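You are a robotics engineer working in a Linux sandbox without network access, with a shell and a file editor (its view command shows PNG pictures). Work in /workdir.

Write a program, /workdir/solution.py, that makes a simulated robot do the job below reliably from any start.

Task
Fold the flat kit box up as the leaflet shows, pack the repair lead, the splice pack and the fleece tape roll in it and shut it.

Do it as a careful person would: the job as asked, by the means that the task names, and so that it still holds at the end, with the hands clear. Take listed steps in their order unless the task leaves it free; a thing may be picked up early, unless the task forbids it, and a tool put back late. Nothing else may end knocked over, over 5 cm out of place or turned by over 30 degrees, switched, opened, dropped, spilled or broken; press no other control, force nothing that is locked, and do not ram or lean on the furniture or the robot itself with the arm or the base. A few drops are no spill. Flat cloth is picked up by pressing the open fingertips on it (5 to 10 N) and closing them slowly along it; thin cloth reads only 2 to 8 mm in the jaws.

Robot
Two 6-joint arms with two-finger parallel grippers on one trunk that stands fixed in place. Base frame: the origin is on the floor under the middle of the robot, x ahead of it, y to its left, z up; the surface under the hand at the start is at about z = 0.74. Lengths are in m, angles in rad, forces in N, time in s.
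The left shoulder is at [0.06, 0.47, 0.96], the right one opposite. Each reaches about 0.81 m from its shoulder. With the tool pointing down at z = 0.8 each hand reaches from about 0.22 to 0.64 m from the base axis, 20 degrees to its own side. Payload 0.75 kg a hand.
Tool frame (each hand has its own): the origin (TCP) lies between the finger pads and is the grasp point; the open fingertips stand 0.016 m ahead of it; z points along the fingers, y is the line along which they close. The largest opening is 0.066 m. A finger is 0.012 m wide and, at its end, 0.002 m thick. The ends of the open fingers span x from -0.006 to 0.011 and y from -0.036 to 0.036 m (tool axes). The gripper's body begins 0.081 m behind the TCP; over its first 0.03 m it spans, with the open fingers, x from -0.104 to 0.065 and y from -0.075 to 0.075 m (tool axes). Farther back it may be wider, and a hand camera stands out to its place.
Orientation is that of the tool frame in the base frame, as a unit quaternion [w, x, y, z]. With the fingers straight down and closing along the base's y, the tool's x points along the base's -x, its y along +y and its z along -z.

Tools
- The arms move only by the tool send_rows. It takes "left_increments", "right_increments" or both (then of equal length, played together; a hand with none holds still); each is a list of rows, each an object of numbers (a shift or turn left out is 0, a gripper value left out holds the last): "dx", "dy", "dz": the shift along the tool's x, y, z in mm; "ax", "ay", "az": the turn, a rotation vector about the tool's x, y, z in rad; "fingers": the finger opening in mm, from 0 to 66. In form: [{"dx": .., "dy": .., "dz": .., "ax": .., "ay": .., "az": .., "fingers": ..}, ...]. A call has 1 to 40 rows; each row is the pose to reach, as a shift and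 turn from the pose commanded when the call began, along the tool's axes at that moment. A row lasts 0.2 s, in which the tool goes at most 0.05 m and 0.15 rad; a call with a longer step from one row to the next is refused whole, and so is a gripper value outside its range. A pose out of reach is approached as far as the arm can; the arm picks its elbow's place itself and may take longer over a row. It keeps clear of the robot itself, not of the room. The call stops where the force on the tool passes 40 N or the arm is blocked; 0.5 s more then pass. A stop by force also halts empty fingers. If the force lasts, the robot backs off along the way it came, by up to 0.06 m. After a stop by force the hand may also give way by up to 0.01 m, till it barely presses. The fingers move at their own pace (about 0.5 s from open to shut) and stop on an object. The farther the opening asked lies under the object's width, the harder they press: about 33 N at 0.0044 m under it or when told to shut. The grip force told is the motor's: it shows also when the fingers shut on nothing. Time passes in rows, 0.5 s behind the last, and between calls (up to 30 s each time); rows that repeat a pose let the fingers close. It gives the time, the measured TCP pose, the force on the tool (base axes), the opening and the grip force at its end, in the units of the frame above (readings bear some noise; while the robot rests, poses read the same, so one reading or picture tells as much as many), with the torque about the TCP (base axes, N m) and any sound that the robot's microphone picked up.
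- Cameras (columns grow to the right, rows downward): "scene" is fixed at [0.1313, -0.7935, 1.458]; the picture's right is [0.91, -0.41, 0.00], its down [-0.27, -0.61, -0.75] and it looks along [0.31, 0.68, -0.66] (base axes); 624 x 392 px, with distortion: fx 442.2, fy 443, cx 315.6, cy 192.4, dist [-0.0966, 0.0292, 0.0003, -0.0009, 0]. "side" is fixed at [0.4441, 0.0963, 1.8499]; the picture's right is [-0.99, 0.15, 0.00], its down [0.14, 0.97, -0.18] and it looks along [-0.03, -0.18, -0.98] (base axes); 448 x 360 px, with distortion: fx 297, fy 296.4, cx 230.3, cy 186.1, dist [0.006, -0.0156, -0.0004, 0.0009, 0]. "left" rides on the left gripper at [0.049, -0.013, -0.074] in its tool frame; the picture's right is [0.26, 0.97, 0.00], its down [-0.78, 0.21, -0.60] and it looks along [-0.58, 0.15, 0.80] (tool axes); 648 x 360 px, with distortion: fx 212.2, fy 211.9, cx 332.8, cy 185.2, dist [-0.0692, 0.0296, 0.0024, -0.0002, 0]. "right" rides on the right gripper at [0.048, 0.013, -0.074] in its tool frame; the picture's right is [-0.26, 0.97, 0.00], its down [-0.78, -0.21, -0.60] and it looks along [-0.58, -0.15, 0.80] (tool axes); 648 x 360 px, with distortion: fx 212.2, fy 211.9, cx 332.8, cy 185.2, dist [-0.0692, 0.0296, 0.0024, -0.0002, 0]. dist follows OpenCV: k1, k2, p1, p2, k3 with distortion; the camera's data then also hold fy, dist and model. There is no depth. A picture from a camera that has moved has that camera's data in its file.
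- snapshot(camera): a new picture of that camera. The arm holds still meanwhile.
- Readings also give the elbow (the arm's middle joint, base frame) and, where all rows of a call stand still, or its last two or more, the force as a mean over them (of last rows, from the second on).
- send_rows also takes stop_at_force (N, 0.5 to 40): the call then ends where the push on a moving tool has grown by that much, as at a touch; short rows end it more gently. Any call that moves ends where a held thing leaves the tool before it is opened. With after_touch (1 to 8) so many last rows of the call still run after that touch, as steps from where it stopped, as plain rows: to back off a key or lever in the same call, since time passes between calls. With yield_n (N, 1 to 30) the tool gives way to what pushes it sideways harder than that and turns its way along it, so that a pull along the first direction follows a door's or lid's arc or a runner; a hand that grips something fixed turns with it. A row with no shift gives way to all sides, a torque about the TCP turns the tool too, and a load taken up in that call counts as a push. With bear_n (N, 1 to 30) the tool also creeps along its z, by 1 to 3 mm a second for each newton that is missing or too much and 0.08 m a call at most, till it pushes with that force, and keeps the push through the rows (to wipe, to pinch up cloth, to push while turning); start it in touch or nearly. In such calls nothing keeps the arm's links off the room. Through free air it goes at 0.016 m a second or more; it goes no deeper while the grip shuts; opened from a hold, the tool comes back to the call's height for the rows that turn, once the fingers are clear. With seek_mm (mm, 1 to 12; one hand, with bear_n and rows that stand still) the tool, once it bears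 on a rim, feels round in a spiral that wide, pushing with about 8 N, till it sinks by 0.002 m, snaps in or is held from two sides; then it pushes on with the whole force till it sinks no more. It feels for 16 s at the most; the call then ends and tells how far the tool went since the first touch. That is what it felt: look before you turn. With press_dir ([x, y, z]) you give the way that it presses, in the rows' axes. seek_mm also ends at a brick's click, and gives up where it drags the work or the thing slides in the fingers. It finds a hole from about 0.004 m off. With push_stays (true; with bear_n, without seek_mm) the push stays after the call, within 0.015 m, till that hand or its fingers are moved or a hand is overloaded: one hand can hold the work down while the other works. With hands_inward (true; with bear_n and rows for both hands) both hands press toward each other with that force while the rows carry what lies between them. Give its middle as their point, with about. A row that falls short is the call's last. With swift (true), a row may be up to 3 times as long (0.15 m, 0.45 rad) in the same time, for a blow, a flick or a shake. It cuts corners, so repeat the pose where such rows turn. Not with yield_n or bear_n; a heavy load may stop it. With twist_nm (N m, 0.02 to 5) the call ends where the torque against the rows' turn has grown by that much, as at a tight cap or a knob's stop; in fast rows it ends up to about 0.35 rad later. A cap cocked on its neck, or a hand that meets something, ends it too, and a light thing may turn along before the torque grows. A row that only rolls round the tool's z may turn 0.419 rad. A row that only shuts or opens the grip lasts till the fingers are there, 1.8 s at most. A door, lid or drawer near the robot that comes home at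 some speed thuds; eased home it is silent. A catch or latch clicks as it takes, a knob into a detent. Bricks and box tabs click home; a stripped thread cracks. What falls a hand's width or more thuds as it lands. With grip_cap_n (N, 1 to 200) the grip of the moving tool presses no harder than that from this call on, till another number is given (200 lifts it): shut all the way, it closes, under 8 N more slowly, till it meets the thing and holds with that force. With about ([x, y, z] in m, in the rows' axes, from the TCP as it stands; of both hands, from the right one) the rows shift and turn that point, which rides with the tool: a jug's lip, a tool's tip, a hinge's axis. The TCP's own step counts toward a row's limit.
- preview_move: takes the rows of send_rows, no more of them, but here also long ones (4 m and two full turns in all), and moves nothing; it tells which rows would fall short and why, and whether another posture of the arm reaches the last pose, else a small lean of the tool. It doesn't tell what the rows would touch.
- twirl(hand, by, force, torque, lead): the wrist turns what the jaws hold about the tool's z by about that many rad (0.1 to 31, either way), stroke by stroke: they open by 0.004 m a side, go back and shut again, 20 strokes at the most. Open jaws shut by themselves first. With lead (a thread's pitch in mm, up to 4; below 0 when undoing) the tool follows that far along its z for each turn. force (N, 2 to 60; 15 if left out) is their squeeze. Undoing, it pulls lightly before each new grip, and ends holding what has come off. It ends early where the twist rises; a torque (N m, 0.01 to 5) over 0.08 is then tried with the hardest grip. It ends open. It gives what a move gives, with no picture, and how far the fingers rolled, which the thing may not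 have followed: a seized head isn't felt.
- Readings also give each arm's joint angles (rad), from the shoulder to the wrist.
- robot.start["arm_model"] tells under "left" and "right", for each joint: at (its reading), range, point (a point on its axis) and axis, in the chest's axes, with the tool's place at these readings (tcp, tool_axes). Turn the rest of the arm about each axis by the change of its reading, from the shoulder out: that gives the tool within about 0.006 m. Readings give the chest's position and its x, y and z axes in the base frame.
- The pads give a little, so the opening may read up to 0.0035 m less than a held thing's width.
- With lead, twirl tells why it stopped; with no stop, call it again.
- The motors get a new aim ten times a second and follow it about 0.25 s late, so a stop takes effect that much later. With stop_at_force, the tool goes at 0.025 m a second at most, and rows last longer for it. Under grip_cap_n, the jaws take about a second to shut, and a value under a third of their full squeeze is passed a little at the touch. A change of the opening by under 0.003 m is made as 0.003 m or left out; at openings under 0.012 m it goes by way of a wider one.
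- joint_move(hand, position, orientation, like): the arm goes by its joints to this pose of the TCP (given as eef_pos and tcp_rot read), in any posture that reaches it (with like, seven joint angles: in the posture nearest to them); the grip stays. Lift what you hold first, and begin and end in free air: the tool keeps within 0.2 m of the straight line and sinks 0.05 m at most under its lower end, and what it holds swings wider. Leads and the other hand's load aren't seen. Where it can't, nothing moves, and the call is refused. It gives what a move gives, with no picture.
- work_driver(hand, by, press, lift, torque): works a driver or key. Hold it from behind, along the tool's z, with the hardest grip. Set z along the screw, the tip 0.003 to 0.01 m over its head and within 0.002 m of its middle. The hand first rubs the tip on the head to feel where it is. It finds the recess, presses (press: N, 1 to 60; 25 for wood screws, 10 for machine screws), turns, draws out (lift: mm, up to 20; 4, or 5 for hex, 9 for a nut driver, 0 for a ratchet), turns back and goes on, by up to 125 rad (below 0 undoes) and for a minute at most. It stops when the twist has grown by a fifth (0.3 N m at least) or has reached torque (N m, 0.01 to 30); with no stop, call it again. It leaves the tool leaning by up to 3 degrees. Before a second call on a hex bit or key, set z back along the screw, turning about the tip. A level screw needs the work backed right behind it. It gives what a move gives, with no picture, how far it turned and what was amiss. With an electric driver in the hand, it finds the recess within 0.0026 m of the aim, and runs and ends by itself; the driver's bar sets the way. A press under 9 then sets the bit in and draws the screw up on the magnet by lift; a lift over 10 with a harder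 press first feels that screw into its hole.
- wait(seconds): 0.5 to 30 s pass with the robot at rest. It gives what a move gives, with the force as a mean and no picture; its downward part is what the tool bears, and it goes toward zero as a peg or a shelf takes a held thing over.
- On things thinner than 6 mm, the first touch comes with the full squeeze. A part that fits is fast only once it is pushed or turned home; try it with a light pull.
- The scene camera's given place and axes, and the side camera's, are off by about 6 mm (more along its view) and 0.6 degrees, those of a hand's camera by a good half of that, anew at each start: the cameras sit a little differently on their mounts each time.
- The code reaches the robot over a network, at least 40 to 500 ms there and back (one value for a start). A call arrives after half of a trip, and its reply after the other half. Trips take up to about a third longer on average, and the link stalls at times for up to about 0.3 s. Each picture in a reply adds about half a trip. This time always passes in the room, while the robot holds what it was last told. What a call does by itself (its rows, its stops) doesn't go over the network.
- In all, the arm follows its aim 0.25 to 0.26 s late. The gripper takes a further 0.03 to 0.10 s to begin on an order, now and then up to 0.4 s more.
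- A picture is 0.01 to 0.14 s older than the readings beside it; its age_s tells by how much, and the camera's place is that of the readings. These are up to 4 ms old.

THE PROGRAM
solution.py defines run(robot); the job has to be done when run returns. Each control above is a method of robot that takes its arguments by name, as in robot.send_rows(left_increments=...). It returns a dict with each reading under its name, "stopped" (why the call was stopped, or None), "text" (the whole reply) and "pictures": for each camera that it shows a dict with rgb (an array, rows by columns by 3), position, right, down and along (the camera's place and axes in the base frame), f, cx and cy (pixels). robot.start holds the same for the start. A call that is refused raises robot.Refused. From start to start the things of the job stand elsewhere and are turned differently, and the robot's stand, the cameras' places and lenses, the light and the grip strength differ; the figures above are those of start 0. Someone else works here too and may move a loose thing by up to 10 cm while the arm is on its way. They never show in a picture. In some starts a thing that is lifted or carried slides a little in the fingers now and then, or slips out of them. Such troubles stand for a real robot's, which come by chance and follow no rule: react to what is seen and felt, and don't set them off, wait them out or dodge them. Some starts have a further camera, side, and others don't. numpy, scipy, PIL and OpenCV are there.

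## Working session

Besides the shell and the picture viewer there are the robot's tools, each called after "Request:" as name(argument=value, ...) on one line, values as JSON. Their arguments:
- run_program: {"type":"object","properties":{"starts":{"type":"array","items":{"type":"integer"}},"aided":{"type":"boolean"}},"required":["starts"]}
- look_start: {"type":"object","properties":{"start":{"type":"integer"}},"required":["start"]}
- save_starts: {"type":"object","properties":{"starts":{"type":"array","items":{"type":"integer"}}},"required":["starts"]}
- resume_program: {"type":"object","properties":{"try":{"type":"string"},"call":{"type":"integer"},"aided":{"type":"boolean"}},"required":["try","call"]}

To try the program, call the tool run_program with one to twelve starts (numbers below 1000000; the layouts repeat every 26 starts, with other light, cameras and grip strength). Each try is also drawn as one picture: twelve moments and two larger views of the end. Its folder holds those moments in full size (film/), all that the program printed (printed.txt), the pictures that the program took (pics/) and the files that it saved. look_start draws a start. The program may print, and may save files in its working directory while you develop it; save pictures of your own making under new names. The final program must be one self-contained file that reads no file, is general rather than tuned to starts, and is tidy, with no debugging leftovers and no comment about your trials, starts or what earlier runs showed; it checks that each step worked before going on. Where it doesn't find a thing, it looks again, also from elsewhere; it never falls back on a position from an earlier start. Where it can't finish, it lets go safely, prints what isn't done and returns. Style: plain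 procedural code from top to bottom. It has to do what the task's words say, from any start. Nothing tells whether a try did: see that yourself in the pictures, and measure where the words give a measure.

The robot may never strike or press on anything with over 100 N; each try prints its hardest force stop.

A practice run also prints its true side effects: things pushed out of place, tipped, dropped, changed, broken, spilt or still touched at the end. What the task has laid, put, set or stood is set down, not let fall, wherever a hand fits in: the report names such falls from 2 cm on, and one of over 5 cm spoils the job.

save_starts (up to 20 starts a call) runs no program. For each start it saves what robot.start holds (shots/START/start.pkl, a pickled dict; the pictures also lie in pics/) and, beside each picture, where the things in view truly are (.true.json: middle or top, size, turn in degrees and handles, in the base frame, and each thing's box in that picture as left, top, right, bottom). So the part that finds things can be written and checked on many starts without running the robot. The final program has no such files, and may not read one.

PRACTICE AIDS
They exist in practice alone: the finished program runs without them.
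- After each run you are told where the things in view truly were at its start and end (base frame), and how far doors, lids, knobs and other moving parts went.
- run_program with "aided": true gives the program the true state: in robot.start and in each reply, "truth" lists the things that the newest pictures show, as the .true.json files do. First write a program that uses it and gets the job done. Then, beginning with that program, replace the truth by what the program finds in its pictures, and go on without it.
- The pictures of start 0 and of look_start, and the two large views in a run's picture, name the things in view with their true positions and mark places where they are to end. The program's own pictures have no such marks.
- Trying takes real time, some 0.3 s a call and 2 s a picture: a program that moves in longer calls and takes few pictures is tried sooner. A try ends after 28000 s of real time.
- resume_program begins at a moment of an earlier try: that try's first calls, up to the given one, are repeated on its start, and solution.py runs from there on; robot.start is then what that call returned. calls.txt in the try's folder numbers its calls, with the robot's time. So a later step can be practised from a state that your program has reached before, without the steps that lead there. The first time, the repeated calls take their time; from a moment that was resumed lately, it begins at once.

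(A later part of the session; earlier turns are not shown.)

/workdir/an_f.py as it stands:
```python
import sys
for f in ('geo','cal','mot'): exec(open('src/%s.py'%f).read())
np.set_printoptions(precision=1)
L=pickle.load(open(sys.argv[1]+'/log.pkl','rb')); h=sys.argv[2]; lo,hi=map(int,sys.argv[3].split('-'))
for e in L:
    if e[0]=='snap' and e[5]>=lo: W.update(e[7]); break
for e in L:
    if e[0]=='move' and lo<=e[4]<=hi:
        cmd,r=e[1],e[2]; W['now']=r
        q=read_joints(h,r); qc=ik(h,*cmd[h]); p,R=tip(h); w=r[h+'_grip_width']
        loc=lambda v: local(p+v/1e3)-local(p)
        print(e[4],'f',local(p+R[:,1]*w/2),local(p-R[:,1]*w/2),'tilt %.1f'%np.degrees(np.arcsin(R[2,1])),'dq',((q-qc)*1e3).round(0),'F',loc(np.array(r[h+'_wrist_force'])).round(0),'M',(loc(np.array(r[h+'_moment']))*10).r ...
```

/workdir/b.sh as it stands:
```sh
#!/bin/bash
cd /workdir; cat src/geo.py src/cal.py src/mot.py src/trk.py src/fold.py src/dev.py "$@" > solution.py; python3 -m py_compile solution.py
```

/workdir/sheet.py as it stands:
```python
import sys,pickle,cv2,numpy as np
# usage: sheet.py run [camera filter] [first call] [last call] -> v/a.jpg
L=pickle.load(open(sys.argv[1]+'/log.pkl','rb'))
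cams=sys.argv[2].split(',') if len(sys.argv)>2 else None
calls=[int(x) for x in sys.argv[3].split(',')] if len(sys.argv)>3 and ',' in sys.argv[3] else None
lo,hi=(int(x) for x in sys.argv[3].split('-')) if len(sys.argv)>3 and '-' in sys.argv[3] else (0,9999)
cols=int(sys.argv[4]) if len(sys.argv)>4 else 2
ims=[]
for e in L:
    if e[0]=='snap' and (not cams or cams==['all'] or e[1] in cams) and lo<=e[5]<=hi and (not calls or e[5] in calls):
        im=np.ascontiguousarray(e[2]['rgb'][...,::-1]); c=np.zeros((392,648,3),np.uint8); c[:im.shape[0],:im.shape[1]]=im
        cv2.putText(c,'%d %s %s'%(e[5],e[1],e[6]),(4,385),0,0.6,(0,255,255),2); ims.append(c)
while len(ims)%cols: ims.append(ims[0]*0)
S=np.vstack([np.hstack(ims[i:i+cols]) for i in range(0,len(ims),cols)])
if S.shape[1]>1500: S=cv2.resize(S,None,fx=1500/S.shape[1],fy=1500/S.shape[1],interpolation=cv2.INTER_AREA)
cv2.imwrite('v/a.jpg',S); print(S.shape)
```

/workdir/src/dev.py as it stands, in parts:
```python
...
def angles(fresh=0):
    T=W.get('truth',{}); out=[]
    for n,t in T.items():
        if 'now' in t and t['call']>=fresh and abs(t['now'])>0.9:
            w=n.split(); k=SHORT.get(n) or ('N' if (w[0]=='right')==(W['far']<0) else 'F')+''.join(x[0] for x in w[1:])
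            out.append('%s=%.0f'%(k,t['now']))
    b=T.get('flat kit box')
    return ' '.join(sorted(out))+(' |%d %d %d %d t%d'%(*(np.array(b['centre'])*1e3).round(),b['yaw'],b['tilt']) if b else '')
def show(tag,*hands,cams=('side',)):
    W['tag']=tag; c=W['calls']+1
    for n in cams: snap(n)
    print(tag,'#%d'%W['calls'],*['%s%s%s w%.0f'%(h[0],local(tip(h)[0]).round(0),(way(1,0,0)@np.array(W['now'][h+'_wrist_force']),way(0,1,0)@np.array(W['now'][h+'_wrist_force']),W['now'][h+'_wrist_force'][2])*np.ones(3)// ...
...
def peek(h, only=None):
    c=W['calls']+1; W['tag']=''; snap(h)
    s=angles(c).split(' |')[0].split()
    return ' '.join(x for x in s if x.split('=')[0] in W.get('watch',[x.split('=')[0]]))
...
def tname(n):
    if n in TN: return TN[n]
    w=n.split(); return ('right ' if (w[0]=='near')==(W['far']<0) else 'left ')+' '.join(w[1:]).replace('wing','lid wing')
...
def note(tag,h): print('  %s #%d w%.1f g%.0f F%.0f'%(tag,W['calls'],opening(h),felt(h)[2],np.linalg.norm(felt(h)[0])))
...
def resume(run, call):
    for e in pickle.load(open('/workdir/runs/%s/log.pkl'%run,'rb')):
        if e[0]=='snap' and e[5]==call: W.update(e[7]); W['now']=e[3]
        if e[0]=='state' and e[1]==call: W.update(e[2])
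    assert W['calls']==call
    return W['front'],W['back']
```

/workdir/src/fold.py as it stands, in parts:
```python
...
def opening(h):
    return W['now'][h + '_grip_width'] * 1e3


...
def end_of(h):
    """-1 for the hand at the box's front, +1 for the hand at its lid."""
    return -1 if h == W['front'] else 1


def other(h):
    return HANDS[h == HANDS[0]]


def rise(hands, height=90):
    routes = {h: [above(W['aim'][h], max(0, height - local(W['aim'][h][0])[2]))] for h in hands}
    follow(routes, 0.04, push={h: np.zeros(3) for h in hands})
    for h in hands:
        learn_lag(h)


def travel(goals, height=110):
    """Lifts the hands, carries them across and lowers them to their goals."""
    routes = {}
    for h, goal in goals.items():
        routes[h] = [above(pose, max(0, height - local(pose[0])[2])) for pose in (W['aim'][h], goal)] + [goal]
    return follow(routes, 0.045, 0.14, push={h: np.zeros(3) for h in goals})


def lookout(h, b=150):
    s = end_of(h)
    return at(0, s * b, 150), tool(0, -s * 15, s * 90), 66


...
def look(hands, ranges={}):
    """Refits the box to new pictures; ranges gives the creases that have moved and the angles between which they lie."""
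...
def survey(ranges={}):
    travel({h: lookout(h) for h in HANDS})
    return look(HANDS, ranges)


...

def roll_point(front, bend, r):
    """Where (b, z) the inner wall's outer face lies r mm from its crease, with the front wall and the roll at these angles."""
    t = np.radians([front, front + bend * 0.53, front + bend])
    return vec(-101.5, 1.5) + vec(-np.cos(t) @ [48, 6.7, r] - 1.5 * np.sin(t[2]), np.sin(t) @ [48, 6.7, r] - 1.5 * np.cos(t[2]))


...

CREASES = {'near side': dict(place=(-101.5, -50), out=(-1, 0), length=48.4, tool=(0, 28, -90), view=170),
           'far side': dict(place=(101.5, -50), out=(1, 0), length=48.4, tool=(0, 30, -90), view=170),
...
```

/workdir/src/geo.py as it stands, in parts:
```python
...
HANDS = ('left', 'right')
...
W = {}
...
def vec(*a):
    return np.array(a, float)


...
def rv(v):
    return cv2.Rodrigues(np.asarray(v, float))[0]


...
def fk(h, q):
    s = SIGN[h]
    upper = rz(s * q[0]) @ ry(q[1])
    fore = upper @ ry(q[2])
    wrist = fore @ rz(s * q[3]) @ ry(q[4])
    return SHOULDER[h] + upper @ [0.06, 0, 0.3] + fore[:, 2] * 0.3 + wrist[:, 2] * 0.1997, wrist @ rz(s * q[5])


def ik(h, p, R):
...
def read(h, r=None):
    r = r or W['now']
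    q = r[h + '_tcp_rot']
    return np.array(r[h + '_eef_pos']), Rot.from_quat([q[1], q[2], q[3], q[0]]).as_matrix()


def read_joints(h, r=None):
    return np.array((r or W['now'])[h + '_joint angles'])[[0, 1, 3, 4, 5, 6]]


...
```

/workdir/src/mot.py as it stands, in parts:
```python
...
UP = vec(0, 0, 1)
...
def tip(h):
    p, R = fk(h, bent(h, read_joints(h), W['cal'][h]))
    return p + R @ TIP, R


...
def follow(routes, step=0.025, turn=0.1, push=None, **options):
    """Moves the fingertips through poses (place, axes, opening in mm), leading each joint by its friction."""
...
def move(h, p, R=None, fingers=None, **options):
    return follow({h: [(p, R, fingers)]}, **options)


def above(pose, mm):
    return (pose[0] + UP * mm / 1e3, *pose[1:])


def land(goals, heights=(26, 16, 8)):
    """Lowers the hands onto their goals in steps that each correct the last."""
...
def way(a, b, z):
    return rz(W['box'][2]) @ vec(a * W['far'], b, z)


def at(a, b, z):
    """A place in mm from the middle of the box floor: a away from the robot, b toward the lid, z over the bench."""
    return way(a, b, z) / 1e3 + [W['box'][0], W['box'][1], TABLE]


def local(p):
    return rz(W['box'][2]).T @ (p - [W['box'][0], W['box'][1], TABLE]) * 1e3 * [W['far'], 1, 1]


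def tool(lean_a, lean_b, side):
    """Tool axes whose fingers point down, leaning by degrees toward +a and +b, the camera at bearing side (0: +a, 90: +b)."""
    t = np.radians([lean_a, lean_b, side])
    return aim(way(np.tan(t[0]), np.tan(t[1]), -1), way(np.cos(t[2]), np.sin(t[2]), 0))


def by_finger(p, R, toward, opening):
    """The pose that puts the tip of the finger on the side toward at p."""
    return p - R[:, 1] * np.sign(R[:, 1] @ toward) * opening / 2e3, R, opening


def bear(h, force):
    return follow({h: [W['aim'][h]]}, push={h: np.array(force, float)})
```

```bash
cd /workdir && cat > src/e17.py <<'EOF'
def trial(h,N,lam,beta,b,top=40):
    out=way(1,0,0); R=rv(np.cross(UP,out)*np.radians(beta))@tool(0,lam,-90); c=5*abs(R[2,0])
    pose=lambda x,z: by_finger(at(101.5+x,b,z+c),R,out,66)
    travel({h:pose(58,30)},30); land({h:pose(58,0)},(16,8))
    follow({h:[pose(49.4,0)]},step=0.004,push={h:-UP*3})
    f=lambda: local(tip(h)[0]+tip(h)[1][:,1]*np.sign(tip(h)[1][:,1]@out)*opening(h)/2e3)
    z0=f()[2]; s='N%d l%d b%d x%.1f z%.1f:'%(N,lam,beta,f()[0],z0-c)
    zs=[0]*6
    for lo,hi in ((0,12),(12,24)):
        W['push'][h]=W['push'][h]
        route=[pose(49.4-(48.4-np.sqrt(48.4**2-min(z*0.6,40)**2)),z) for z in [lo]*6+list(np.linspace(lo,hi,12))]
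        follow({h:route},push={h:UP*0},bear_n=N,press_dir=[float(x) for x in W['cmd'][h][1].T@-out])
        print(W['now']['text'].split('\n')[0][:300], [k for k in W['now'] if not k.startswith(('left','right','chest'))])
        peek(other(h)); t=W['truth'][tname('far side')]['now']
        s+=' %.1f/%.1f(%.0f)'%(f()[2]-z0,48.4*np.sin(np.radians(t)),f()[0])
        if t>10: break
    print(s)
    follow({h:[pose(62,12),pose(62,40)]},push={h:np.zeros(3)})
    print(((read_joints(h)-ik(h,*W['cmd'][h]))*1e3).round(), W['way'][h], (W['lag'][h]*1e3).round().tolist())
    W['cmd'][h]=fk(h,read_joints(h)-np.where(W['way'][h]>0,W['lag'][h][1],W['lag'][h][0]))
def main():
    F,L=resume('033_start0',62)
    for a in [(5,30,6,-50),(8,30,6,-50),(5,14,6,-70)]:
        trial(F,*a)
        travel({F:lookout(F,170)}); look([F],{'far side':(0,60)})
EOF
./b.sh src/e17.py
```

```text
(no output)
```

Request:
resume_program(try="033_start0", call=62, aided=true)

```text
start 0: the program ran to its end; ended at 164 s after 36 calls; force stops 0; side effects: kit box is still touched; picture: runs/035_start0/film.png
truly, at the start (base frame, m): flat kit box middle [0.423, -0.054, 0.741], turned -179.0 degrees; repair lead middle [0.415, 0.324, 0.75], turned -129.0 degrees; flat kit box inside top [0.423, -0.056, 0.743], turned -179.0 degrees; splice pack middle [0.558, 0.316, 0.751], turned 127.0 degrees; fleece tape roll middle [0.518, -0.493, 0.749], turned 78.0 degrees; flat kit box inner wall middle [0.42, 0.126, 0.741], turned to 0.0 degrees (shut 90.0, open 0.0); flat kit box wall top middle [0.42, 0.099, 0.741], turned to -0.0 degrees (shut 90.0, open 0.0); flat kit box front wall middle [0.421, 0.072, 0.741], turned to -0.0 degrees (shut 90.0, open 0.0); flat kit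 box right front ear middle [0.295, 0.071, 0.741], turned to -0.0 degrees (shut 90.0, open 0.0); flat kit box left front ear middle [0.546, 0.076, 0.741], turned to -0.0 degrees (shut 90.0, open 0.0); flat kit box right back ear middle [0.3, -0.182, 0.741], turned to 0.0 degrees (shut 90.0, open 0.0); flat kit box right side middle [0.297, -0.057, 0.741], turned to 0.0 degrees (shut 90.0, open 0.0); flat kit box back wall middle [0.426, -0.18, 0.741], turned to -0.0 degrees (shut 90.0, open 0.0); flat kit box right lid wing middle [0.312, -0.306, 0.741], turned to 0.0 degrees (shut 90.0, open 0.0); flat kit box left side middle [0.549, -0.052, 0.741], turned to 0.0 degrees (shut 90.0, open 0.0); flat kit box lid middle [0.428, -0.3, 0.741], turned to 0.0 degrees (shut 90.0, open 0.0)
truly, at the end (base frame, m): flat kit box middle [0.385, 0.015, 0.741], turned -176.0 degrees; repair lead middle [0.415, 0.324, 0.75], turned -129.0 degrees; flat kit box inside top [0.385, 0.013, 0.743], turned -176.0 degrees; splice pack middle [0.558, 0.316, 0.751], turned 127.0 degrees; fleece tape roll middle [0.518, -0.493, 0.749], turned 78.0 degrees; flat kit box right side middle [0.283, 0.008, 0.766], turned to 88.6 degrees (shut 90.0, open 0.0); flat kit box front wall middle [0.377, 0.14, 0.742], turned to 0.4 degrees (shut 90.0, open 0.0); flat kit box left side middle [0.511, 0.023, 0.742], turned to 0.2 degrees (shut 90.0, open 0.0); flat kit box back wall middle [0.394, -0.111, 0.742], turned to 0.1 degrees (shut 90.0, open 0.0); flat kit box wall top middle [0.375, 0.168, 0.742], turned to -0.1 degrees (shut 90.0, open 0.0); flat kit box right front ear middle [0.266, 0.133, 0.765], turned to -18.0 degrees (shut 90.0, open 0.0); flat kit box inner wall middle [0.373,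 0.195, 0.742], turned to 0.0 degrees (shut 90.0, open 0.0); flat kit box left front ear middle [0.502, 0.15, 0.742], turned to 0.2 degrees (shut 90.0, open 0.0); flat kit box right back ear middle [0.283, -0.116, 0.765], turned to -18.0 degrees (shut 90.0, open 0.0); flat kit box left back ear middle [0.519, -0.102, 0.742], turned to 0.1 degrees (shut 90.0, open 0.0); flat kit box lid middle [0.402, -0.231, 0.742], turned to -0.1 degrees (shut 90.0, open 0.0)
truly, parts that move: flat kit box inner wall turns from 90 (shut) to 0 (open) degrees: 0 at the start, 0 to 0.1 on the way, 0 at the end; flat kit box wall top turns from 90 (shut) to 0 (open) degrees: -0 at the start, -0.1 to -0 on the way, -0.1 at the end; flat kit box front wall turns from 90 (shut) to 0 (open) degrees: -0 at the start, -0 to 0.4 on the way, 0.4 at the end; flat kit box right front ear turns from 90 (shut) to 0 (open) degrees: -0 at the start, -18 to -0 on the way, -18 at the end; flat kit box left front ear turns from 90 (shut) to 0 (open) degrees: -0 at the start, -0 to 0.2 on the way, 0.2 at the end; flat kit box right back ear turns from 90 (shut) to 0 (open) degrees: 0 at the start, -18 to 0 on the way, -18 at the end; flat kit box right side turns from 90 (shut) to 0 (open) degrees: 0 at the start, 0 to 88.8 on the way, 88.6 at the end; flat kit box back wall turns from 90 (shut) to 0 (open) degrees: -0 at the start, -0 to 0.1 on the way, 0.1 at the end
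clock: 108.2 ['stopped', 'text', 'clock', 'truth', 'pictures']
clock: 113.3 ['stopped', 'text', 'clock', 'truth', 'pictures']
N5 l30 b6 x155.8 z-0.2: 5.7/4.5(143) 15.4/0.0(117)
[  25.  -66.  223.   45. -105.  -53.] [-1.   -1.   -0.85 -1.    1.    1.  ] [[4.0, 29.0, -5.0, 20.0, 15.0, 4.0], [-4.0, 3.0, -14.0, 8.0, -2.0, -16.0]]
fit #74 q0.41 400 14 182.3 d13 -0 -0.7 fasi -2/0
clock: 130.6 ['stopped', 'text', 'clock', 'truth', 'pictures']
clock: 135.7 ['stopped', 'text', 'clock', 'truth', 'pictures']
N8 l30 b6 x151.3 z0.4: 16.2/0.0(89) 31.0/0.0(52)
[ 117. -261.  553.  125. -285. -121.] [-1.   -1.   -0.87 -1.    1.    1.  ] [[7.0, 29.0, -4.0, 20.0, 4.0, -12.0], [-4.0, -17.0, -14.0, 18.0, -2.0, -16.0]]
fit #86 q0.56 396 17 183.0 d9 3 0.0 fasi 1/0
clock: 153.4 ['stopped', 'text', 'clock', 'truth', 'pictures']
clock: 158.5 ['stopped', 'text', 'clock', 'truth', 'pictures']
N5 l14 b6 x154.2 z0.8: 5.4/0.2(119) 20.4/0.2(62)
[ 100. -242.  526.   44. -278.   -6.] [-1. -1. -1. -1.  1.  1.] [[7.0, 29.0, -4.0, 20.0, 10.0, -6.0], [-4.0, -4.0, -31.0, 17.0, -2.0, -16.0]]
fit #98 q0.57 395 18 183.8 d10 3 -0.2 fasi 2/0
```

```bash
cd /workdir && cat > src/e18.py <<'EOF'
def trial(h,N,lam,beta,b,upto=8):
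    out=way(1,0,0); R=rv(np.cross(UP,out)*np.radians(beta))@tool(0,lam,-90); c=5*abs(R[2,0])
    pose=lambda x,z: by_finger(at(101.5+x,b,z+c),R,out,66)
    travel({h:pose(58,30)},30); land({h:pose(58,0)},(16,8))
    follow({h:[pose(48.4,0)]},step=0.004,push={h:-UP*3})
    bear(h,-UP*3-out*N)
    f=lambda: local(tip(h)[0]+tip(h)[1][:,1]*np.sign(tip(h)[1][:,1]@out)*opening(h)/2e3)
    z0=f()[2]; s='N%d l%d b%d x%.1f z%.1f:'%(N,lam,beta,f()[0],z0-c)
    for k in range(1,20):
        z=min(2*k,upto+4); got=max(f()[2]-z0,0)
        follow({h:[pose(np.sqrt(48.4**2-got**2),z)]},push={h:-out*N+UP*min(k*1.0,12)})
        if k%2==0 or f()[2]-z0>upto:
            peek(other(h)); t=W['truth'][tname('far side')]['now']
            s+=' %.1f/%.1f(%.0f)'%(f()[2]-z0,48.4*np.sin(np.radians(t)),f()[0])
        if f()[2]-z0>upto: break
    print(s)
    follow({h:[pose(60,upto),pose(60,30)]},push={h:np.zeros(3)})
def main():
    F,L=resume('033_start0',62)
    for a in [(8,28,6,-50),(5,28,6,-50),(8,14,6,-70),(5,14,6,-70),(8,28,0,-50),(8,28,6,-50,22)]:
        trial(F,*a)
        travel({F:lookout(F,170)}); look([F],{'far side':(0,60)})
EOF
./b.sh src/e18.py
```

```text
(no output)
```

Request:
resume_program(try="033_start0", call=62, aided=true)

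```text
start 0: the program ran to its end; ended at 233 s after 115 calls; force stops 0; side effects: kit box is still touched; picture: runs/036_start0/film.png
truly, at the start (base frame, m): flat kit box middle [0.423, -0.054, 0.741], turned -179.0 degrees; repair lead middle [0.415, 0.324, 0.75], turned -129.0 degrees; flat kit box inside top [0.423, -0.056, 0.743], turned -179.0 degrees; splice pack middle [0.558, 0.316, 0.751], turned 127.0 degrees; fleece tape roll middle [0.518, -0.493, 0.749], turned 78.0 degrees; flat kit box inner wall middle [0.42, 0.126, 0.741], turned to 0.0 degrees (shut 90.0, open 0.0); flat kit box wall top middle [0.42, 0.099, 0.741], turned to -0.0 degrees (shut 90.0, open 0.0); flat kit box front wall middle [0.421, 0.072, 0.741], turned to -0.0 degrees (shut 90.0, open 0.0); flat kit box right front ear middle [0.295, 0.071, 0.741], turned to -0.0 degrees (shut 90.0, open 0.0); flat kit box left front ear middle [0.546, 0.076, 0.741], turned to -0.0 degrees (shut 90.0, open 0.0); flat kit box right back ear middle [0.3, -0.182, 0.741], turned to 0.0 degrees (shut 90.0, open 0.0); flat kit box right side middle [0.297, -0.057, 0.741], turned to 0.0 degrees (shut 90.0, open 0.0); flat kit box back wall middle [0.426, -0.18, 0.741], turned to -0.0 degrees (shut 90.0, open 0.0); flat kit box right lid wing middle [0.312, -0.306, 0.741], turned to 0.0 degrees (shut 90.0, open 0.0); flat kit box left side middle [0.549, -0.052, 0.741], turned to 0.0 degrees (shut 90.0, open 0.0); flat kit box lid middle [0.428, -0.3, 0.741], turned to 0.0 degrees (shut 90.0, open 0.0)
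truly, at the end (base frame, m): flat kit box middle [0.392, 0.01, 0.741], turned -179.0 degrees; repair lead middle [0.415, 0.324, 0.75], turned -129.0 degrees; flat kit box inside top [0.392, 0.009, 0.743], turned -179.0 degrees; splice pack middle [0.558, 0.316, 0.751], turned 127.0 degrees; fleece tape roll middle [0.518, -0.493, 0.749], turned 78.0 degrees; flat kit box right side middle [0.29, 0.009, 0.766], turned to 88.7 degrees (shut 90.0, open 0.0); flat kit box front wall middle [0.39, 0.136, 0.742], turned to 0.0 degrees (shut 90.0, open 0.0); flat kit box left side middle [0.518, 0.012, 0.741], turned to 0.0 degrees (shut 90.0, open 0.0); flat kit box back wall middle [0.394, -0.115, 0.741], turned to 0.1 degrees (shut 90.0, open 0.0); flat kit box wall top middle [0.389, 0.164, 0.742], turned to -0.1 degrees (shut 90.0, open 0.0); flat kit box right front ear middle [0.279, 0.135, 0.765], turned to -17.9 degrees (shut 90.0, open 0.0); flat kit box inner wall middle [0.389, 0.19, 0.742], turned to 0.0 degrees (shut 90.0, open 0.0); flat kit box left front ear middle [0.515, 0.14, 0.742], turned to 0.1 degrees (shut 90.0, open 0.0); flat kit box right back ear middle [0.284, -0.115, 0.765], turned to -17.9 degrees (shut 90.0, open 0.0); flat kit box left back ear middle [0.519, -0.113, 0.741], turned to 0.0 degrees (shut 90.0, open 0.0); flat kit box lid middle [0.396, -0.236, 0.742], turned to -0.0 degrees (shut 90.0, open 0.0)
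truly, parts that move: flat kit box inner wall turns from 90 (shut) to 0 (open) degrees: 0 at the start, 0 to 0.1 on the way, 0 at the end; flat kit box wall top turns from 90 (shut) to 0 (open) degrees: -0 at the start, -0.1 to -0 on the way, -0.1 at the end; flat kit box front wall turns from 90 (shut) to 0 (open) degrees: -0 at the start, -0 to 0.1 on the way, 0 at the end; flat kit box right front ear turns from 90 (shut) to 0 (open) degrees: -0 at the start, -18 to -0 on the way, -17.9 at the end; flat kit box left front ear turns from 90 (shut) to 0 (open) degrees: -0 at the start, -0 to 0.2 on the way, 0.1 at the end; flat kit box right back ear turns from 90 (shut) to 0 (open) degrees: 0 at the start, -18 to 0 on the way, -17.9 at the end; flat kit box right side turns from 90 (shut) to 0 (open) degrees: 0 at the start, 0 to 88.8 on the way, 88.7 at the end; flat kit box back wall turns from 90 (shut) to 0 (open) degrees: -0 at the start, -0 to 0.1 on the way, 0.1 at the end
N8 l28 b6 x152.2 z0.9: -0.1/0.2(149) 1.4/1.8(148) 5.4/0.6(148) 9.0/0.6(138)
fit #82 q0.58 402 12 180.4 d8 2 0.4 fasi 4/1
N5 l28 b6 x153.1 z1.3: 3.2/0.7(145) 6.1/0.7(145) 10.9/0.7(145)
fit #99 q0.59 404 13 180.5 d10 3 0.5 fasi 2/1
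N8 l14 b6 x151.3 z-0.5: 5.7/1.0(142) 4.8/0.0(140) 10.2/0.0(141)
fit #116 q0.57 403 13 180.5 d9 3 0.5 fasi 2/0
N5 l14 b6 x154.2 z0.5: 1.9/2.1(149) 8.9/0.9(147)
fit #131 q0.58 403 13 180.5 d9 3 -0.5 fasi 2/1
N8 l28 b0 x151.7 z3.0: -1.0/0.8(149) 0.5/2.7(148) 4.5/5.8(148) 8.5/0.3(141)
fit #151 q0.57 402 13 180.6 d9 3 -0.4 fasi 2/0
N8 l28 b6 x152.4 z1.1: -1.2/0.4(147) 2.5/2.8(148) 6.4/7.1(147) 14.3/0.0(138) 22.0/0.0(137) 27.0/0.0(136)
fit #177 q0.58 401 13 180.9 d9 3 -0.1 fasi 1/0
```

```bash
cd /workdir
python3 - <<'EOF'
import re
s=open('src/fold.py').read()
a=s.index('def roll_point'); b=s.index('CREASES = {')
new='''def grip_wall(h, s, b):
    """Takes a raised side wall between the fingers."""
    pose = at(s * 103, b, 24), tool(0, -end_of(h) * 30, end_of(h) * 90), 36
    travel({h: above(pose, 50)})
    land({h: pose}, (20, 8))
    follow({h: [(pose[0], None, 0)] * 4}, grip_cap_n=200)
    note('wall', h)
    return 1 < opening(h) < 5


def roll_point(front, bend, r):
    """Where (b, z) the inner wall's outer face lies r mm from its crease, with the front wall and the roll at these angles."""
    t = np.radians([front, front + min(bend, 90), front + bend])
    return vec(-101.5, 1.5) + vec(-np.cos(t) @ [48, 6.7, r] - 1.5 * np.sin(t[2]), np.sin(t) @ [48, 6.7, r] - 1.5 * np.cos(t[2]))


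def pusher(point, lean, width, a=0):
    """The pose that puts the tip of the finger toward the lid at (b, z), the hand leaning to the front."""
    return by_finger(at(a, *point), tool(0, lean, 180), way(0, 1, 0), width)


def raise_front(h):
    holder = other(h)
    travel({h: pusher((-222, 60), 40, 0, -10)}, 90)
    land({h: pusher((-218, 5), 40, 0, -10)}, (20, 10))
    grip_wall(holder, -1, 45)
    held = W['aim'][holder]
    follow({holder: [above(held, 42)]}, step=0.008)
    note('tilt %s' % peek(h), h)
    move(h, *pusher((-194, 5), 40, 0, -10), step=0.005)
    note('under %s' % peek(h), h)
    follow({h: [pusher((-192, 18), 40, 0, -10)], holder: [held]}, step=0.004, push={holder: -UP * 8})
    note('down %s' % peek(holder), h)
    for front in (25, 35, 45, 55, 65):
        move(h, *pusher(roll_point(front, 0, 45.5) + [6, -14], 42, 0), step=0.008)
        note('raise %s' % peek(holder), h)
    for front, r in ((76, 30), (84, 24), (91, 24)):
        move(h, *pusher(roll_point(front, 0, r), 42, 0), step=0.008, push={h: way(0, 3, 0)})
        note('raise %s' % peek(holder), h)


def roll_front(h):
    for bend, r, force in [(15, 24, 7), (30, 24, 8), (45, 24, 8), (60, 24, 8), (75, 25, 8), (90, 27, 8), (105, 29, 10), (120, 31, 10), (135, 33, 8), (150, 34, 6), (165, 34, 4), (180, 34, 3)]:
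        point, t = roll_point(91, bend, r), np.radians(min(bend, 100))
        lean = np.clip(np.degrees(np.arctan2(point[1] - 41, point[0] + 103)), -8, 42)
        width = (point[0] + 103) * np.cos(np.radians(lean)) + (point[1] - (41 if lean > -8 else 50)) * np.sin(np.radians(lean))
        width += max(0, 75 - bend) / 4
        p, R, _ = pusher(point, lean, width)
        follow({h: [(p, R, max(0, width - max(0, bend - 80) / 25))]}, step=0.004, push={h: way(0, max(force * np.cos(t), 6), -force * np.sin(t))}, grip_cap_n=200)
        note('roll %d %.0f %s' % (bend, width, peek(other(h))), h)


'''
open('src/fold.py','w').write(s[:a]+new+s[b:])
EOF
cat > src/e19.py <<'EOF'
def main():
    F,L=resume('031_start0',231)
    W['watch']=['Ns','Fs','Nfe','Ffe','in','top','fw']
    raise_front(F)
    roll_front(F)
    move(F,W['aim'][F][0],None,30,push={F:np.zeros(3)})
    move(L,W['aim'][L][0],None,30,push={L:np.zeros(3)})
    note('open %s'%peek(L),F)
    rise(HANDS)
    survey()
    show('end',cams=('side','scene'))
EOF
./b.sh src/e19.py
```

```text
(no output)
```

Request:
resume_program(try="031_start0", call=231, aided=true)

```text
start 0: the program ran to its end; ended at 517 s after 64 calls; force stops 1, the hardest at 40 N; side effects: none; picture: runs/037_start0/film.png
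truly, at the start (base frame, m): flat kit box middle [0.423, -0.054, 0.741], turned -179.0 degrees; repair lead middle [0.415, 0.324, 0.75], turned -129.0 degrees; flat kit box inside top [0.423, -0.056, 0.743], turned -179.0 degrees; splice pack middle [0.558, 0.316, 0.751], turned 127.0 degrees; fleece tape roll middle [0.518, -0.493, 0.749], turned 78.0 degrees; flat kit box inner wall middle [0.42, 0.126, 0.741], turned to 0.0 degrees (shut 90.0, open 0.0); flat kit box wall top middle [0.42, 0.099, 0.741], turned to -0.0 degrees (shut 90.0, open 0.0); flat kit box front wall middle [0.421, 0.072, 0.741], turned to -0.0 degrees (shut 90.0, open 0.0); flat kit box right front ear middle [0.295, 0.071, 0.741], turned to -0.0 degrees (shut 90.0, open 0.0); flat kit box left front ear middle [0.546, 0.076, 0.741], turned to -0.0 degrees (shut 90.0, open 0.0); flat kit box right back ear middle [0.3, -0.182, 0.741], turned to 0.0 degrees (shut 90.0, open 0.0); flat kit box right side middle [0.297, -0.057, 0.741], turned to 0.0 degrees (shut 90.0, open 0.0); flat kit box back wall middle [0.426, -0.18, 0.741], turned to -0.0 degrees (shut 90.0, open 0.0); flat kit box right lid wing middle [0.312, -0.306, 0.741], turned to 0.0 degrees (shut 90.0, open 0.0); flat kit box left side middle [0.549, -0.052, 0.741], turned to 0.0 degrees (shut 90.0, open 0.0); flat kit box lid middle [0.428, -0.3, 0.741], turned to 0.0 degrees (shut 90.0, open 0.0)
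truly, at the end (base frame, m): flat kit box middle [0.393, 0.024, 0.741], turned 178.0 degrees; repair lead middle [0.415, 0.324, 0.75], turned -129.0 degrees; flat kit box inside top [0.393, 0.022, 0.743], turned 178.0 degrees; splice pack middle [0.558, 0.316, 0.751], turned 127.0 degrees; fleece tape roll middle [0.518, -0.493, 0.749], turned 78.0 degrees; flat kit box inner wall middle [0.397, 0.133, 0.8], turned to 33.8 degrees (shut 90.0, open 0.0); flat kit box wall top middle [0.398, 0.153, 0.783], turned to 56.2 degrees (shut 90.0, open 0.0); flat kit box front wall middle [0.397, 0.14, 0.761], turned to 52.6 degrees (shut 90.0, open 0.0); flat kit box right front ear middle [0.319, 0.129, 0.771], turned to 81.5 degrees (shut 90.0, open 0.0); flat kit box left front ear middle [0.474, 0.121, 0.77], turned to 85.3 degrees (shut 90.0, open 0.0); flat kit box left back ear middle [0.468, -0.08, 0.77], turned to 83.5 degrees (shut 90.0, open 0.0); flat kit box back wall middle [0.388, -0.102, 0.742], turned to 0.0 degrees (shut 90.0, open 0.0); flat kit box right back ear middle [0.309, -0.074, 0.77], turned to 83.4 degrees (shut 90.0, open 0.0); flat kit box lid middle [0.383, -0.222, 0.742], turned to -0.0 degrees (shut 90.0, open 0.0); flat kit box left lid wing middle [0.499, -0.23, 0.742], turned to 0.5 degrees (shut 90.0, open 0.0); flat kit box right side middle [0.286, 0.028, 0.765], turned to 78.8 degrees (shut 90.0, open 0.0)
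truly, parts that move: flat kit box inner wall turns from 90 (shut) to 0 (open) degrees: 0 at the start, 0 to 67.6 on the way, 33.8 at the end; flat kit box wall top turns from 90 (shut) to 0 (open) degrees: -0 at the start, -0.1 to 98.6 on the way, 56.2 at the end; flat kit box front wall turns from 90 (shut) to 0 (open) degrees: -0 at the start, -0 to 91.5 on the way, 52.6 at the end; flat kit box right front ear turns from 90 (shut) to 0 (open) degrees: -0 at the start, -0 to 112.8 on the way, 81.5 at the end; flat kit box left front ear turns from 90 (shut) to 0 (open) degrees: -0 at the start, -0 to 104 on the way, 85.3 at the end; flat kit box right back ear turns from 90 (shut) to 0 (open) degrees: 0 at the start, 0 to 83.8 on the way, 83.4 at the end; flat kit box right side turns from 90 (shut) to 0 (open) degrees: 0 at the start, 0 to 90.6 on the way, 78.8 at the end; flat kit box back wall turns from 90 (shut) to 0 (open) degrees: -0 at the start, -0 to 4.1 on the way, 0 at the end
  wall #240 w1.9 g33 F6
  tilt Ffe=85 Fs=79 Nfe=81 Ns=80 #242 w0.0 g12 F7
  under Ffe=85 Fs=79 Nfe=81 Ns=79 #244 w0.0 g11 F14
  down Ffe=85 Fs=79 Nfe=81 Ns=91 fw=11 in=5 top=6 #246 w0.0 g12 F14
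  raise Ffe=85 Fs=79 Nfe=81 Ns=90 fw=16 in=7 top=8 #248 w0.0 g12 F9
  raise Ffe=85 Fs=79 Nfe=82 Ns=89 fw=23 in=8 top=9 #250 w0.0 g11 F12
  raise Ffe=85 Fs=79 Nfe=84 Ns=89 fw=32 in=9 top=10 #252 w0.0 g12 F11
  raise Ffe=85 Fs=79 Nfe=85 Ns=89 fw=41 in=9 top=10 #254 w0.0 g12 F9
  raise Ffe=85 Fs=79 Nfe=87 Ns=89 fw=52 in=8 top=9 #256 w0.0 g11 F9
  raise Ffe=85 Fs=79 Nfe=88 Ns=90 fw=66 in=7 top=8 #258 w0.0 g12 F10
  raise Ffe=86 Fs=79 Nfe=89 Ns=90 fw=74 in=6 top=7 #260 w0.0 g11 F15
  raise Ffe=88 Fs=79 Nfe=89 Ns=90 fw=82 in=6 top=6 #262 w0.0 g11 F16
  roll 15 48 Ffe=91 Fs=79 Nfe=90 Ns=90 fw=90 in=6 top=7 #264 w47.4 g0 F6
  roll 30 48 Ffe=92 Fs=79 Nfe=94 Ns=90 fw=91 in=9 top=12 #266 w47.1 g0 F17
  roll 45 46 Ffe=95 Fs=79 Nfe=108 Ns=90 fw=91 in=11 top=26 #268 w47.1 g0 F19
  roll 60 41 Ffe=98 Fs=79 Nfe=110 Ns=90 fw=91 in=11 top=42 #270 w41.2 g0 F21
  roll 75 37 Ffe=102 Fs=82 Nfe=112 Ns=90 fw=91 in=12 top=59 #272 w37.8 g0 F20
  roll 90 37 Ffe=103 Fs=85 Nfe=112 Ns=90 fw=91 in=15 top=68 #274 w37.2 g0 F29
  roll 105 37 Ffe=103 Fs=86 Nfe=106 Ns=90 fw=91 in=20 top=71 #276 w36.3 g0 F38
  call 277 stopped in row 2 (left hand): force at 40 N 
  roll 120 38 Ffe=103 Fs=88 Nfe=102 Ns=90 fw=91 in=16 top=78 #278 w37.5 g0 F14
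  roll 135 36 Ffe=92 Fs=91 Nfe=90 Ns=90 fw=91 in=34 top=99 #280 w34.1 g0 F13
  roll 150 31 Ffe=90 Fs=91 Nfe=90 Ns=90 fw=90 in=50 top=98 #282 w27.0 g5 F6
  roll 165 23 Ffe=90 Fs=90 Nfe=90 Ns=90 fw=90 in=59 top=97 #284 w21.4 g13 F17
  roll 180 15 Ffe=90 Fs=90 Nfe=90 Ns=90 fw=89 in=68 top=92 #286 w19.5 g26 F21
  open Ffe=90 Fs=89 Nfe=90 Ns=89 fw=88 in=56 top=93 #289 w29.8 g0 F10
fit #293 q0.55 402 26 178.0 d9 2 -0.0
end #295 Fbe=84 Ffe=85 Nbe=83 Nfe=82 Ns=79 fw=53 in=34 top=56 |393 24 741 178 t0
```

```bash
cd /workdir && python3 sheet.py runs/037_start0 all 246,262,274,286,294,295 2 && python3 an_f.py runs/037_start0 left 255-290
```

```text
(1176, 1296, 3)
255 f [   2.7 -142.4   78.5] [   2.7 -142.4   78.5] tilt -42.1 dq [ -9.  20.  21.  23.   6. -24.] F [-3. -5. -7.] M [-2. -2. -1.] w0.0 g11 
257 f [   2.8 -124.9   87.2] [   2.8 -124.9   87.2] tilt -42.5 dq [-12.  -4.  21.  24.   7. -31.] F [-7. -7. -0.] M [-1. -1. -3.] w0.0 g12 
259 f [   2.5 -113.3   81. ] [   2.5 -113.3   81. ] tilt -42.1 dq [-11. -18.  19.  24.   6. -26.] F [-10. -10.   5.] M [-1. -2. -3.] w0.0 g11 
261 f [   2.9 -101.6   82.5] [   2.9 -101.6   82.5] tilt -42.3 dq [ -9. -16.  14.  16.   8. -21.] F [-12. -10.   5.] M [-2. -2. -2.] w0.0 g11 
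263 f [  -1.2 -126.4   47.7] [ -1.4 -91.   79.3] tilt -41.7 dq [ -2. -15.  -6.  10.   4.  -2.] F [2. 0. 5.] M [1. 2. 1.] w47.4 g0 
265 f [   2.1 -123.3   43.9] [  1.7 -88.1  75.2] tilt -41.6 dq [-14. -18.  14.  13.   4.  -9.] F [ -9. -13.   6.] M [-2. -2. -3.] w47.1 g0 
267 f [   1.8 -117.    39.3] [  1.4 -81.7  70.4] tilt -41.4 dq [-14. -21.  12.   9.   7.  -5.] F [ -9. -14.   8.] M [-3. -2. -3.] w47.1 g0 
269 f [   1.2 -107.4   38.3] [  1.  -76.2  65.3] tilt -40.8 dq [-13. -25.  13.  13.  11. -12.] F [-12. -14.  10.] M [-4. -3. -2.] w41.2 g0 
271 f [   0.8 -106.2   40.8] [  1.1 -73.   58.9] tilt -28.5 dq [-20. -26.  14.  20.  -1. -14.] F [-10. -16.   8.] M [-2.  2.  2.] w37.8 g0 
273 f [   2.7 -105.5   45.3] [  2.8 -69.6  55. ] tilt -15.2 dq [-21. -37.  16.  13.  -2. -17.] F [-13. -21.  15.] M [-4.  1.  0.] w37.2 g0 
275 f [   5.  -104.7   50.8] [  4.8 -68.5  53. ] tilt -3.4 dq [-22. -49.  11.   4.   9. -21.] F [-17. -26.  22.] M [-6.  0. -1.] w36.3 g0 
277 f [   6.1 -104.3   54.8] [  5.9 -67.1  50.2] tilt 7.2 dq [-19. -56.   7.  -3.  16. -18.] F [ 8. 10.  5.] M [ 2. -2. -0.] w37.5 g0 STOP
279 f [  5.2 -95.8  34.4] [  4.8 -61.9  30.8] tilt 6.2 dq [ -5. -31. -11.   3.  -8.  -4.] F [ 6.  6. 10.] M [ 1. -1. -1.] w34.1 g0 
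281 f [  2.5 -95.1  26. ] [  2.3 -68.3  23. ] tilt 6.4 dq [  0. -16.  -8.   0.  -6.  -1.] F [2. 2. 6.] M [-1.  0. -0.] w27.0 g5 
283 f [  3.1 -94.8  25.5] [  2.9 -73.5  23.2] tilt 6.1 dq [  0.  14. -14.   0.   1.  -7.] F [11. 14.  1.] M [ 1. -0. -1.] w21.4 g13 
285 f [  2.5 -95.3  25.3] [  2.3 -75.9  23.4] tilt 5.5 dq [  2.  12. -14.   7.  -3. -13.] F [13. 17. -1.] M [-1. -1. -1.] w19.5 g26 
287 f [  -3.2 -108.9   24.3] [ -3.3 -78.4  20.5] tilt 7.1 dq [ 10.  13.  -6.  16. -10.  -4.] F [ 6. 13. -4.] M [-2.  1. -0.] w30.7 g1 
288 f [   0.1 -112.4   23.9] [  0.1 -82.8  20.1] tilt 7.3 dq [  2.  13.  -4.  10. -10.  -6.] F [ 6.  8. -2.] M [-2.  1.  0.] w29.8 g0 
290 f [   2.6 -116.7   91.3] [  2.9 -86.6  86.9] tilt 8.3 dq [-2. 29. 10.  7. -9.  1.] F [-3. -2. -8.] M [-3.  1.  0.] w30.4 g3 
```

View /workdir/v/a.jpg

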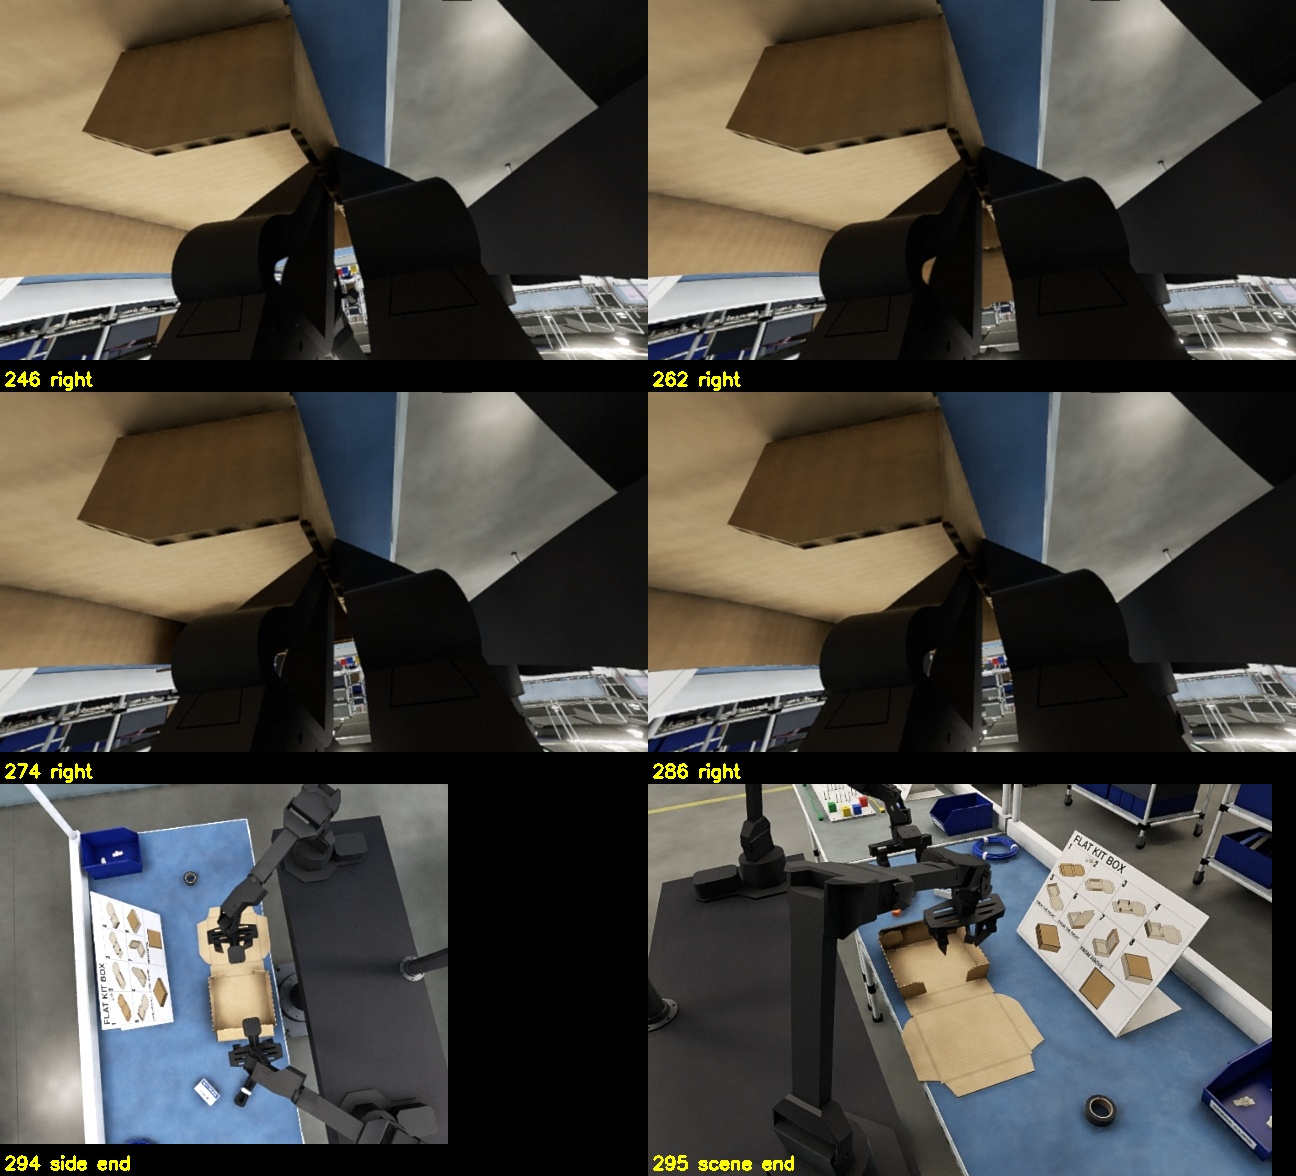

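```bash
cd /workdir
cat > src/e20.py <<'EOF'
def main():
    F,L=resume('037_start0',282)
    W['watch']=['Ns','Fs','Nfe','Ffe','in','top','fw']
    def pose(z,w,lean=0): return by_finger(at(0,-97,z),tool(0,lean,180),way(0,-1,0),w)
    follow({F:[pose(20,33,-4),pose(9,36,0)]},step=0.004,push={F:way(0,3,0)})
    note('deep %s'%peek(L),F)
    for w in (28,22,16,10,0,0):
        p,R,_=pose(9,max(w,10))
        follow({F:[(p,R,w)]*3},step=0.004)
        note('close %d %s'%(w,peek(L)),F)
    if opening(F)>12:
        for lean in (4,8,12,16):
            p,R,_=pose(9,opening(F)-3,lean)
            follow({F:[(p,R,0)]*2},step=0.004)
            note('lean %d %s'%(lean,peek(L)),F)
            if opening(F)<12: break
    move(F,W['aim'][F][0],None,30,push={F:np.zeros(3)})
    move(L,W['aim'][L][0],None,30,push={L:np.zeros(3)})
    note('open %s'%peek(L),F)
    rise(HANDS)
    W['fold'].update(front=90,top=90,inner=90)
    survey()
    show('end',cams=('side','scene'))
EOF
./b.sh src/e20.py
```

```text
(no output)
```

Request:
resume_program(try="037_start0", call=282, aided=true)

```text
start 0: the program ran to its end; ended at 536 s after 29 calls; force stops 1, the hardest at 40 N; side effects: none; picture: runs/038_start0/film.png
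truly, at the start (base frame, m): flat kit box middle [0.423, -0.054, 0.741], turned -179.0 degrees; repair lead middle [0.415, 0.324, 0.75], turned -129.0 degrees; flat kit box inside top [0.423, -0.056, 0.743], turned -179.0 degrees; splice pack middle [0.558, 0.316, 0.751], turned 127.0 degrees; fleece tape roll middle [0.518, -0.493, 0.749], turned 78.0 degrees; flat kit box inner wall middle [0.42, 0.126, 0.741], turned to 0.0 degrees (shut 90.0, open 0.0); flat kit box wall top middle [0.42, 0.099, 0.741], turned to -0.0 degrees (shut 90.0, open 0.0); flat kit box front wall middle [0.421, 0.072, 0.741], turned to -0.0 degrees (shut 90.0, open 0.0); flat kit box right front ear middle [0.295, 0.071, 0.741], turned to -0.0 degrees (shut 90.0, open 0.0); flat kit box left front ear middle [0.546, 0.076, 0.741], turned to -0.0 degrees (shut 90.0, open 0.0); flat kit box right back ear middle [0.3, -0.182, 0.741], turned to 0.0 degrees (shut 90.0, open 0.0); flat kit box right side middle [0.297, -0.057, 0.741], turned to 0.0 degrees (shut 90.0, open 0.0); flat kit box back wall middle [0.426, -0.18, 0.741], turned to -0.0 degrees (shut 90.0, open 0.0); flat kit box right lid wing middle [0.312, -0.306, 0.741], turned to 0.0 degrees (shut 90.0, open 0.0); flat kit box left side middle [0.549, -0.052, 0.741], turned to 0.0 degrees (shut 90.0, open 0.0); flat kit box lid middle [0.428, -0.3, 0.741], turned to 0.0 degrees (shut 90.0, open 0.0)
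truly, at the end (base frame, m): flat kit box middle [0.398, 0.006, 0.741], turned 178.0 degrees; repair lead middle [0.415, 0.324, 0.75], turned -129.0 degrees; flat kit box inside top [0.398, 0.004, 0.743], turned 178.0 degrees; splice pack middle [0.558, 0.316, 0.751], turned 127.0 degrees; fleece tape roll middle [0.518, -0.493, 0.749], turned 78.0 degrees; flat kit box wall top middle [0.401, 0.105, 0.791], turned to 70.2 degrees (shut 90.0, open 0.0); flat kit box front wall middle [0.401, 0.108, 0.766], turned to 89.4 degrees (shut 90.0, open 0.0); flat kit box inner wall middle [0.401, 0.099, 0.768], turned to 104.7 degrees (shut 90.0, open 0.0); flat kit box left back ear middle [0.47, -0.098, 0.766], turned to 83.8 degrees (shut 90.0, open 0.0); flat kit box back wall middle [0.394, -0.12, 0.742], turned to 0.0 degrees (shut 90.0, open 0.0); flat kit box right back ear middle [0.321, -0.093, 0.765], turned to 83.7 degrees (shut 90.0, open 0.0); flat kit box left front ear middle [0.474, 0.102, 0.766], turned to 89.6 degrees (shut 90.0, open 0.0); flat kit box lid middle [0.39, -0.24, 0.742], turned to -0.0 degrees (shut 90.0, open 0.0); flat kit box left side middle [0.5, 0.003, 0.766], turned to 88.2 degrees (shut 90.0, open 0.0); flat kit box right side middle [0.297, 0.009, 0.766], turned to 91.0 degrees (shut 90.0, open 0.0); flat kit box left lid wing middle [0.506, -0.247, 0.742], turned to 0.5 degrees (shut 90.0, open 0.0)
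truly, parts that move: flat kit box inner wall turns from 90 (shut) to 0 (open) degrees: 0 at the start, 0 to 105 on the way, 104.7 at the end; flat kit box wall top turns from 90 (shut) to 0 (open) degrees: -0 at the start, -0.1 to 98.6 on the way, 70.2 at the end; flat kit box front wall turns from 90 (shut) to 0 (open) degrees: -0 at the start, -0 to 91.5 on the way, 89.4 at the end; flat kit box right front ear turns from 90 (shut) to 0 (open) degrees: -0 at the start, -0 to 112.8 on the way, 89.6 at the end; flat kit box left front ear turns from 90 (shut) to 0 (open) degrees: -0 at the start, -0 to 104 on the way, 89.6 at the end; flat kit box right back ear turns from 90 (shut) to 0 (open) degrees: 0 at the start, 0 to 83.8 on the way, 83.7 at the end; flat kit box right side turns from 90 (shut) to 0 (open) degrees: 0 at the start, 0 to 91 on the way, 91 at the end; flat kit box back wall turns from 90 (shut) to 0 (open) degrees: -0 at the start, -0 to 0.1 on the way, 0 at the end
  deep Ffe=90 Fs=90 Nfe=90 Ns=90 fw=90 in=44 top=97 #284 w35.0 g4 F15
  close 28 Ffe=90 Fs=90 Nfe=90 Ns=90 fw=90 in=54 top=98 #287 w26.4 g6 F18
  close 22 Ffe=90 Fs=90 Nfe=90 Ns=91 fw=89 in=64 top=95 #290 w20.5 g27 F7
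  close 16 Ffe=90 Fs=90 Nfe=90 Ns=91 fw=89 in=66 top=94 #292 w20.5 g27 F20
  close 10 Ffe=90 Fs=89 Nfe=90 Ns=91 fw=89 in=69 top=92 #294 w20.1 g26 F20
  close 0 Ffe=90 Fs=89 Nfe=90 Ns=91 fw=89 in=72 top=90 #296 w19.2 g30 F18
  close 0 Ffe=90 Fs=89 Nfe=90 Ns=91 fw=89 in=73 top=89 #298 w18.9 g29 F16
  lean 4 Ffe=90 Fs=88 Nfe=90 Ns=91 fw=89 in=90 top=78 #300 w15.2 g32 F12
  lean 8 Ffe=90 Fs=88 Nfe=90 Ns=91 fw=90 in=105 top=70 #302 w11.8 g21 F17
  open Ffe=90 Fs=88 Nfe=90 Ns=91 fw=89 in=105 top=70 #305 w29.8 g0 F2
  resync [-15. -25. -16.  -8.   5.  47.] #306 w29.8 g0 F8
fit #309 q0.61 405 8 178.6 d7 2 0.6
end #311 Fbe=84 Ffe=90 Fs=88 Nbe=84 Nfe=90 Ns=91 fw=89 in=105 top=70 |398 6 741 178 t0
```

```bash
cd /workdir && cat > src/e21.py <<'EOF'
def main():
    F,L=resume('038_start0',302)
    W['watch']=['Ns','Fs','Nfe','Ffe','in','top','fw']
    def pose(z,w,lean=0): return by_finger(at(0,-97,z),tool(0,lean,180),way(0,-1,0),w)
    for lean in (8,10,12,6,2,-2,-6,-10):
        p,R,_=pose(9,max(opening(F)-3,8),lean)
        follow({F:[(p,R,0)]*3},step=0.004)
        note('lean %d %s'%(lean,peek(L)),F)
    move(F,W['aim'][F][0],None,30,push={F:np.zeros(3)})
    move(L,W['aim'][L][0],None,30,push={L:np.zeros(3)})
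    note('open %s'%peek(L),F)
    rise(HANDS)
    W['fold'].update(front=90,top=90,inner=90)
    survey()
    show('end',cams=('side','scene'))
EOF
./b.sh src/e21.py
```

```text
(no output)
```

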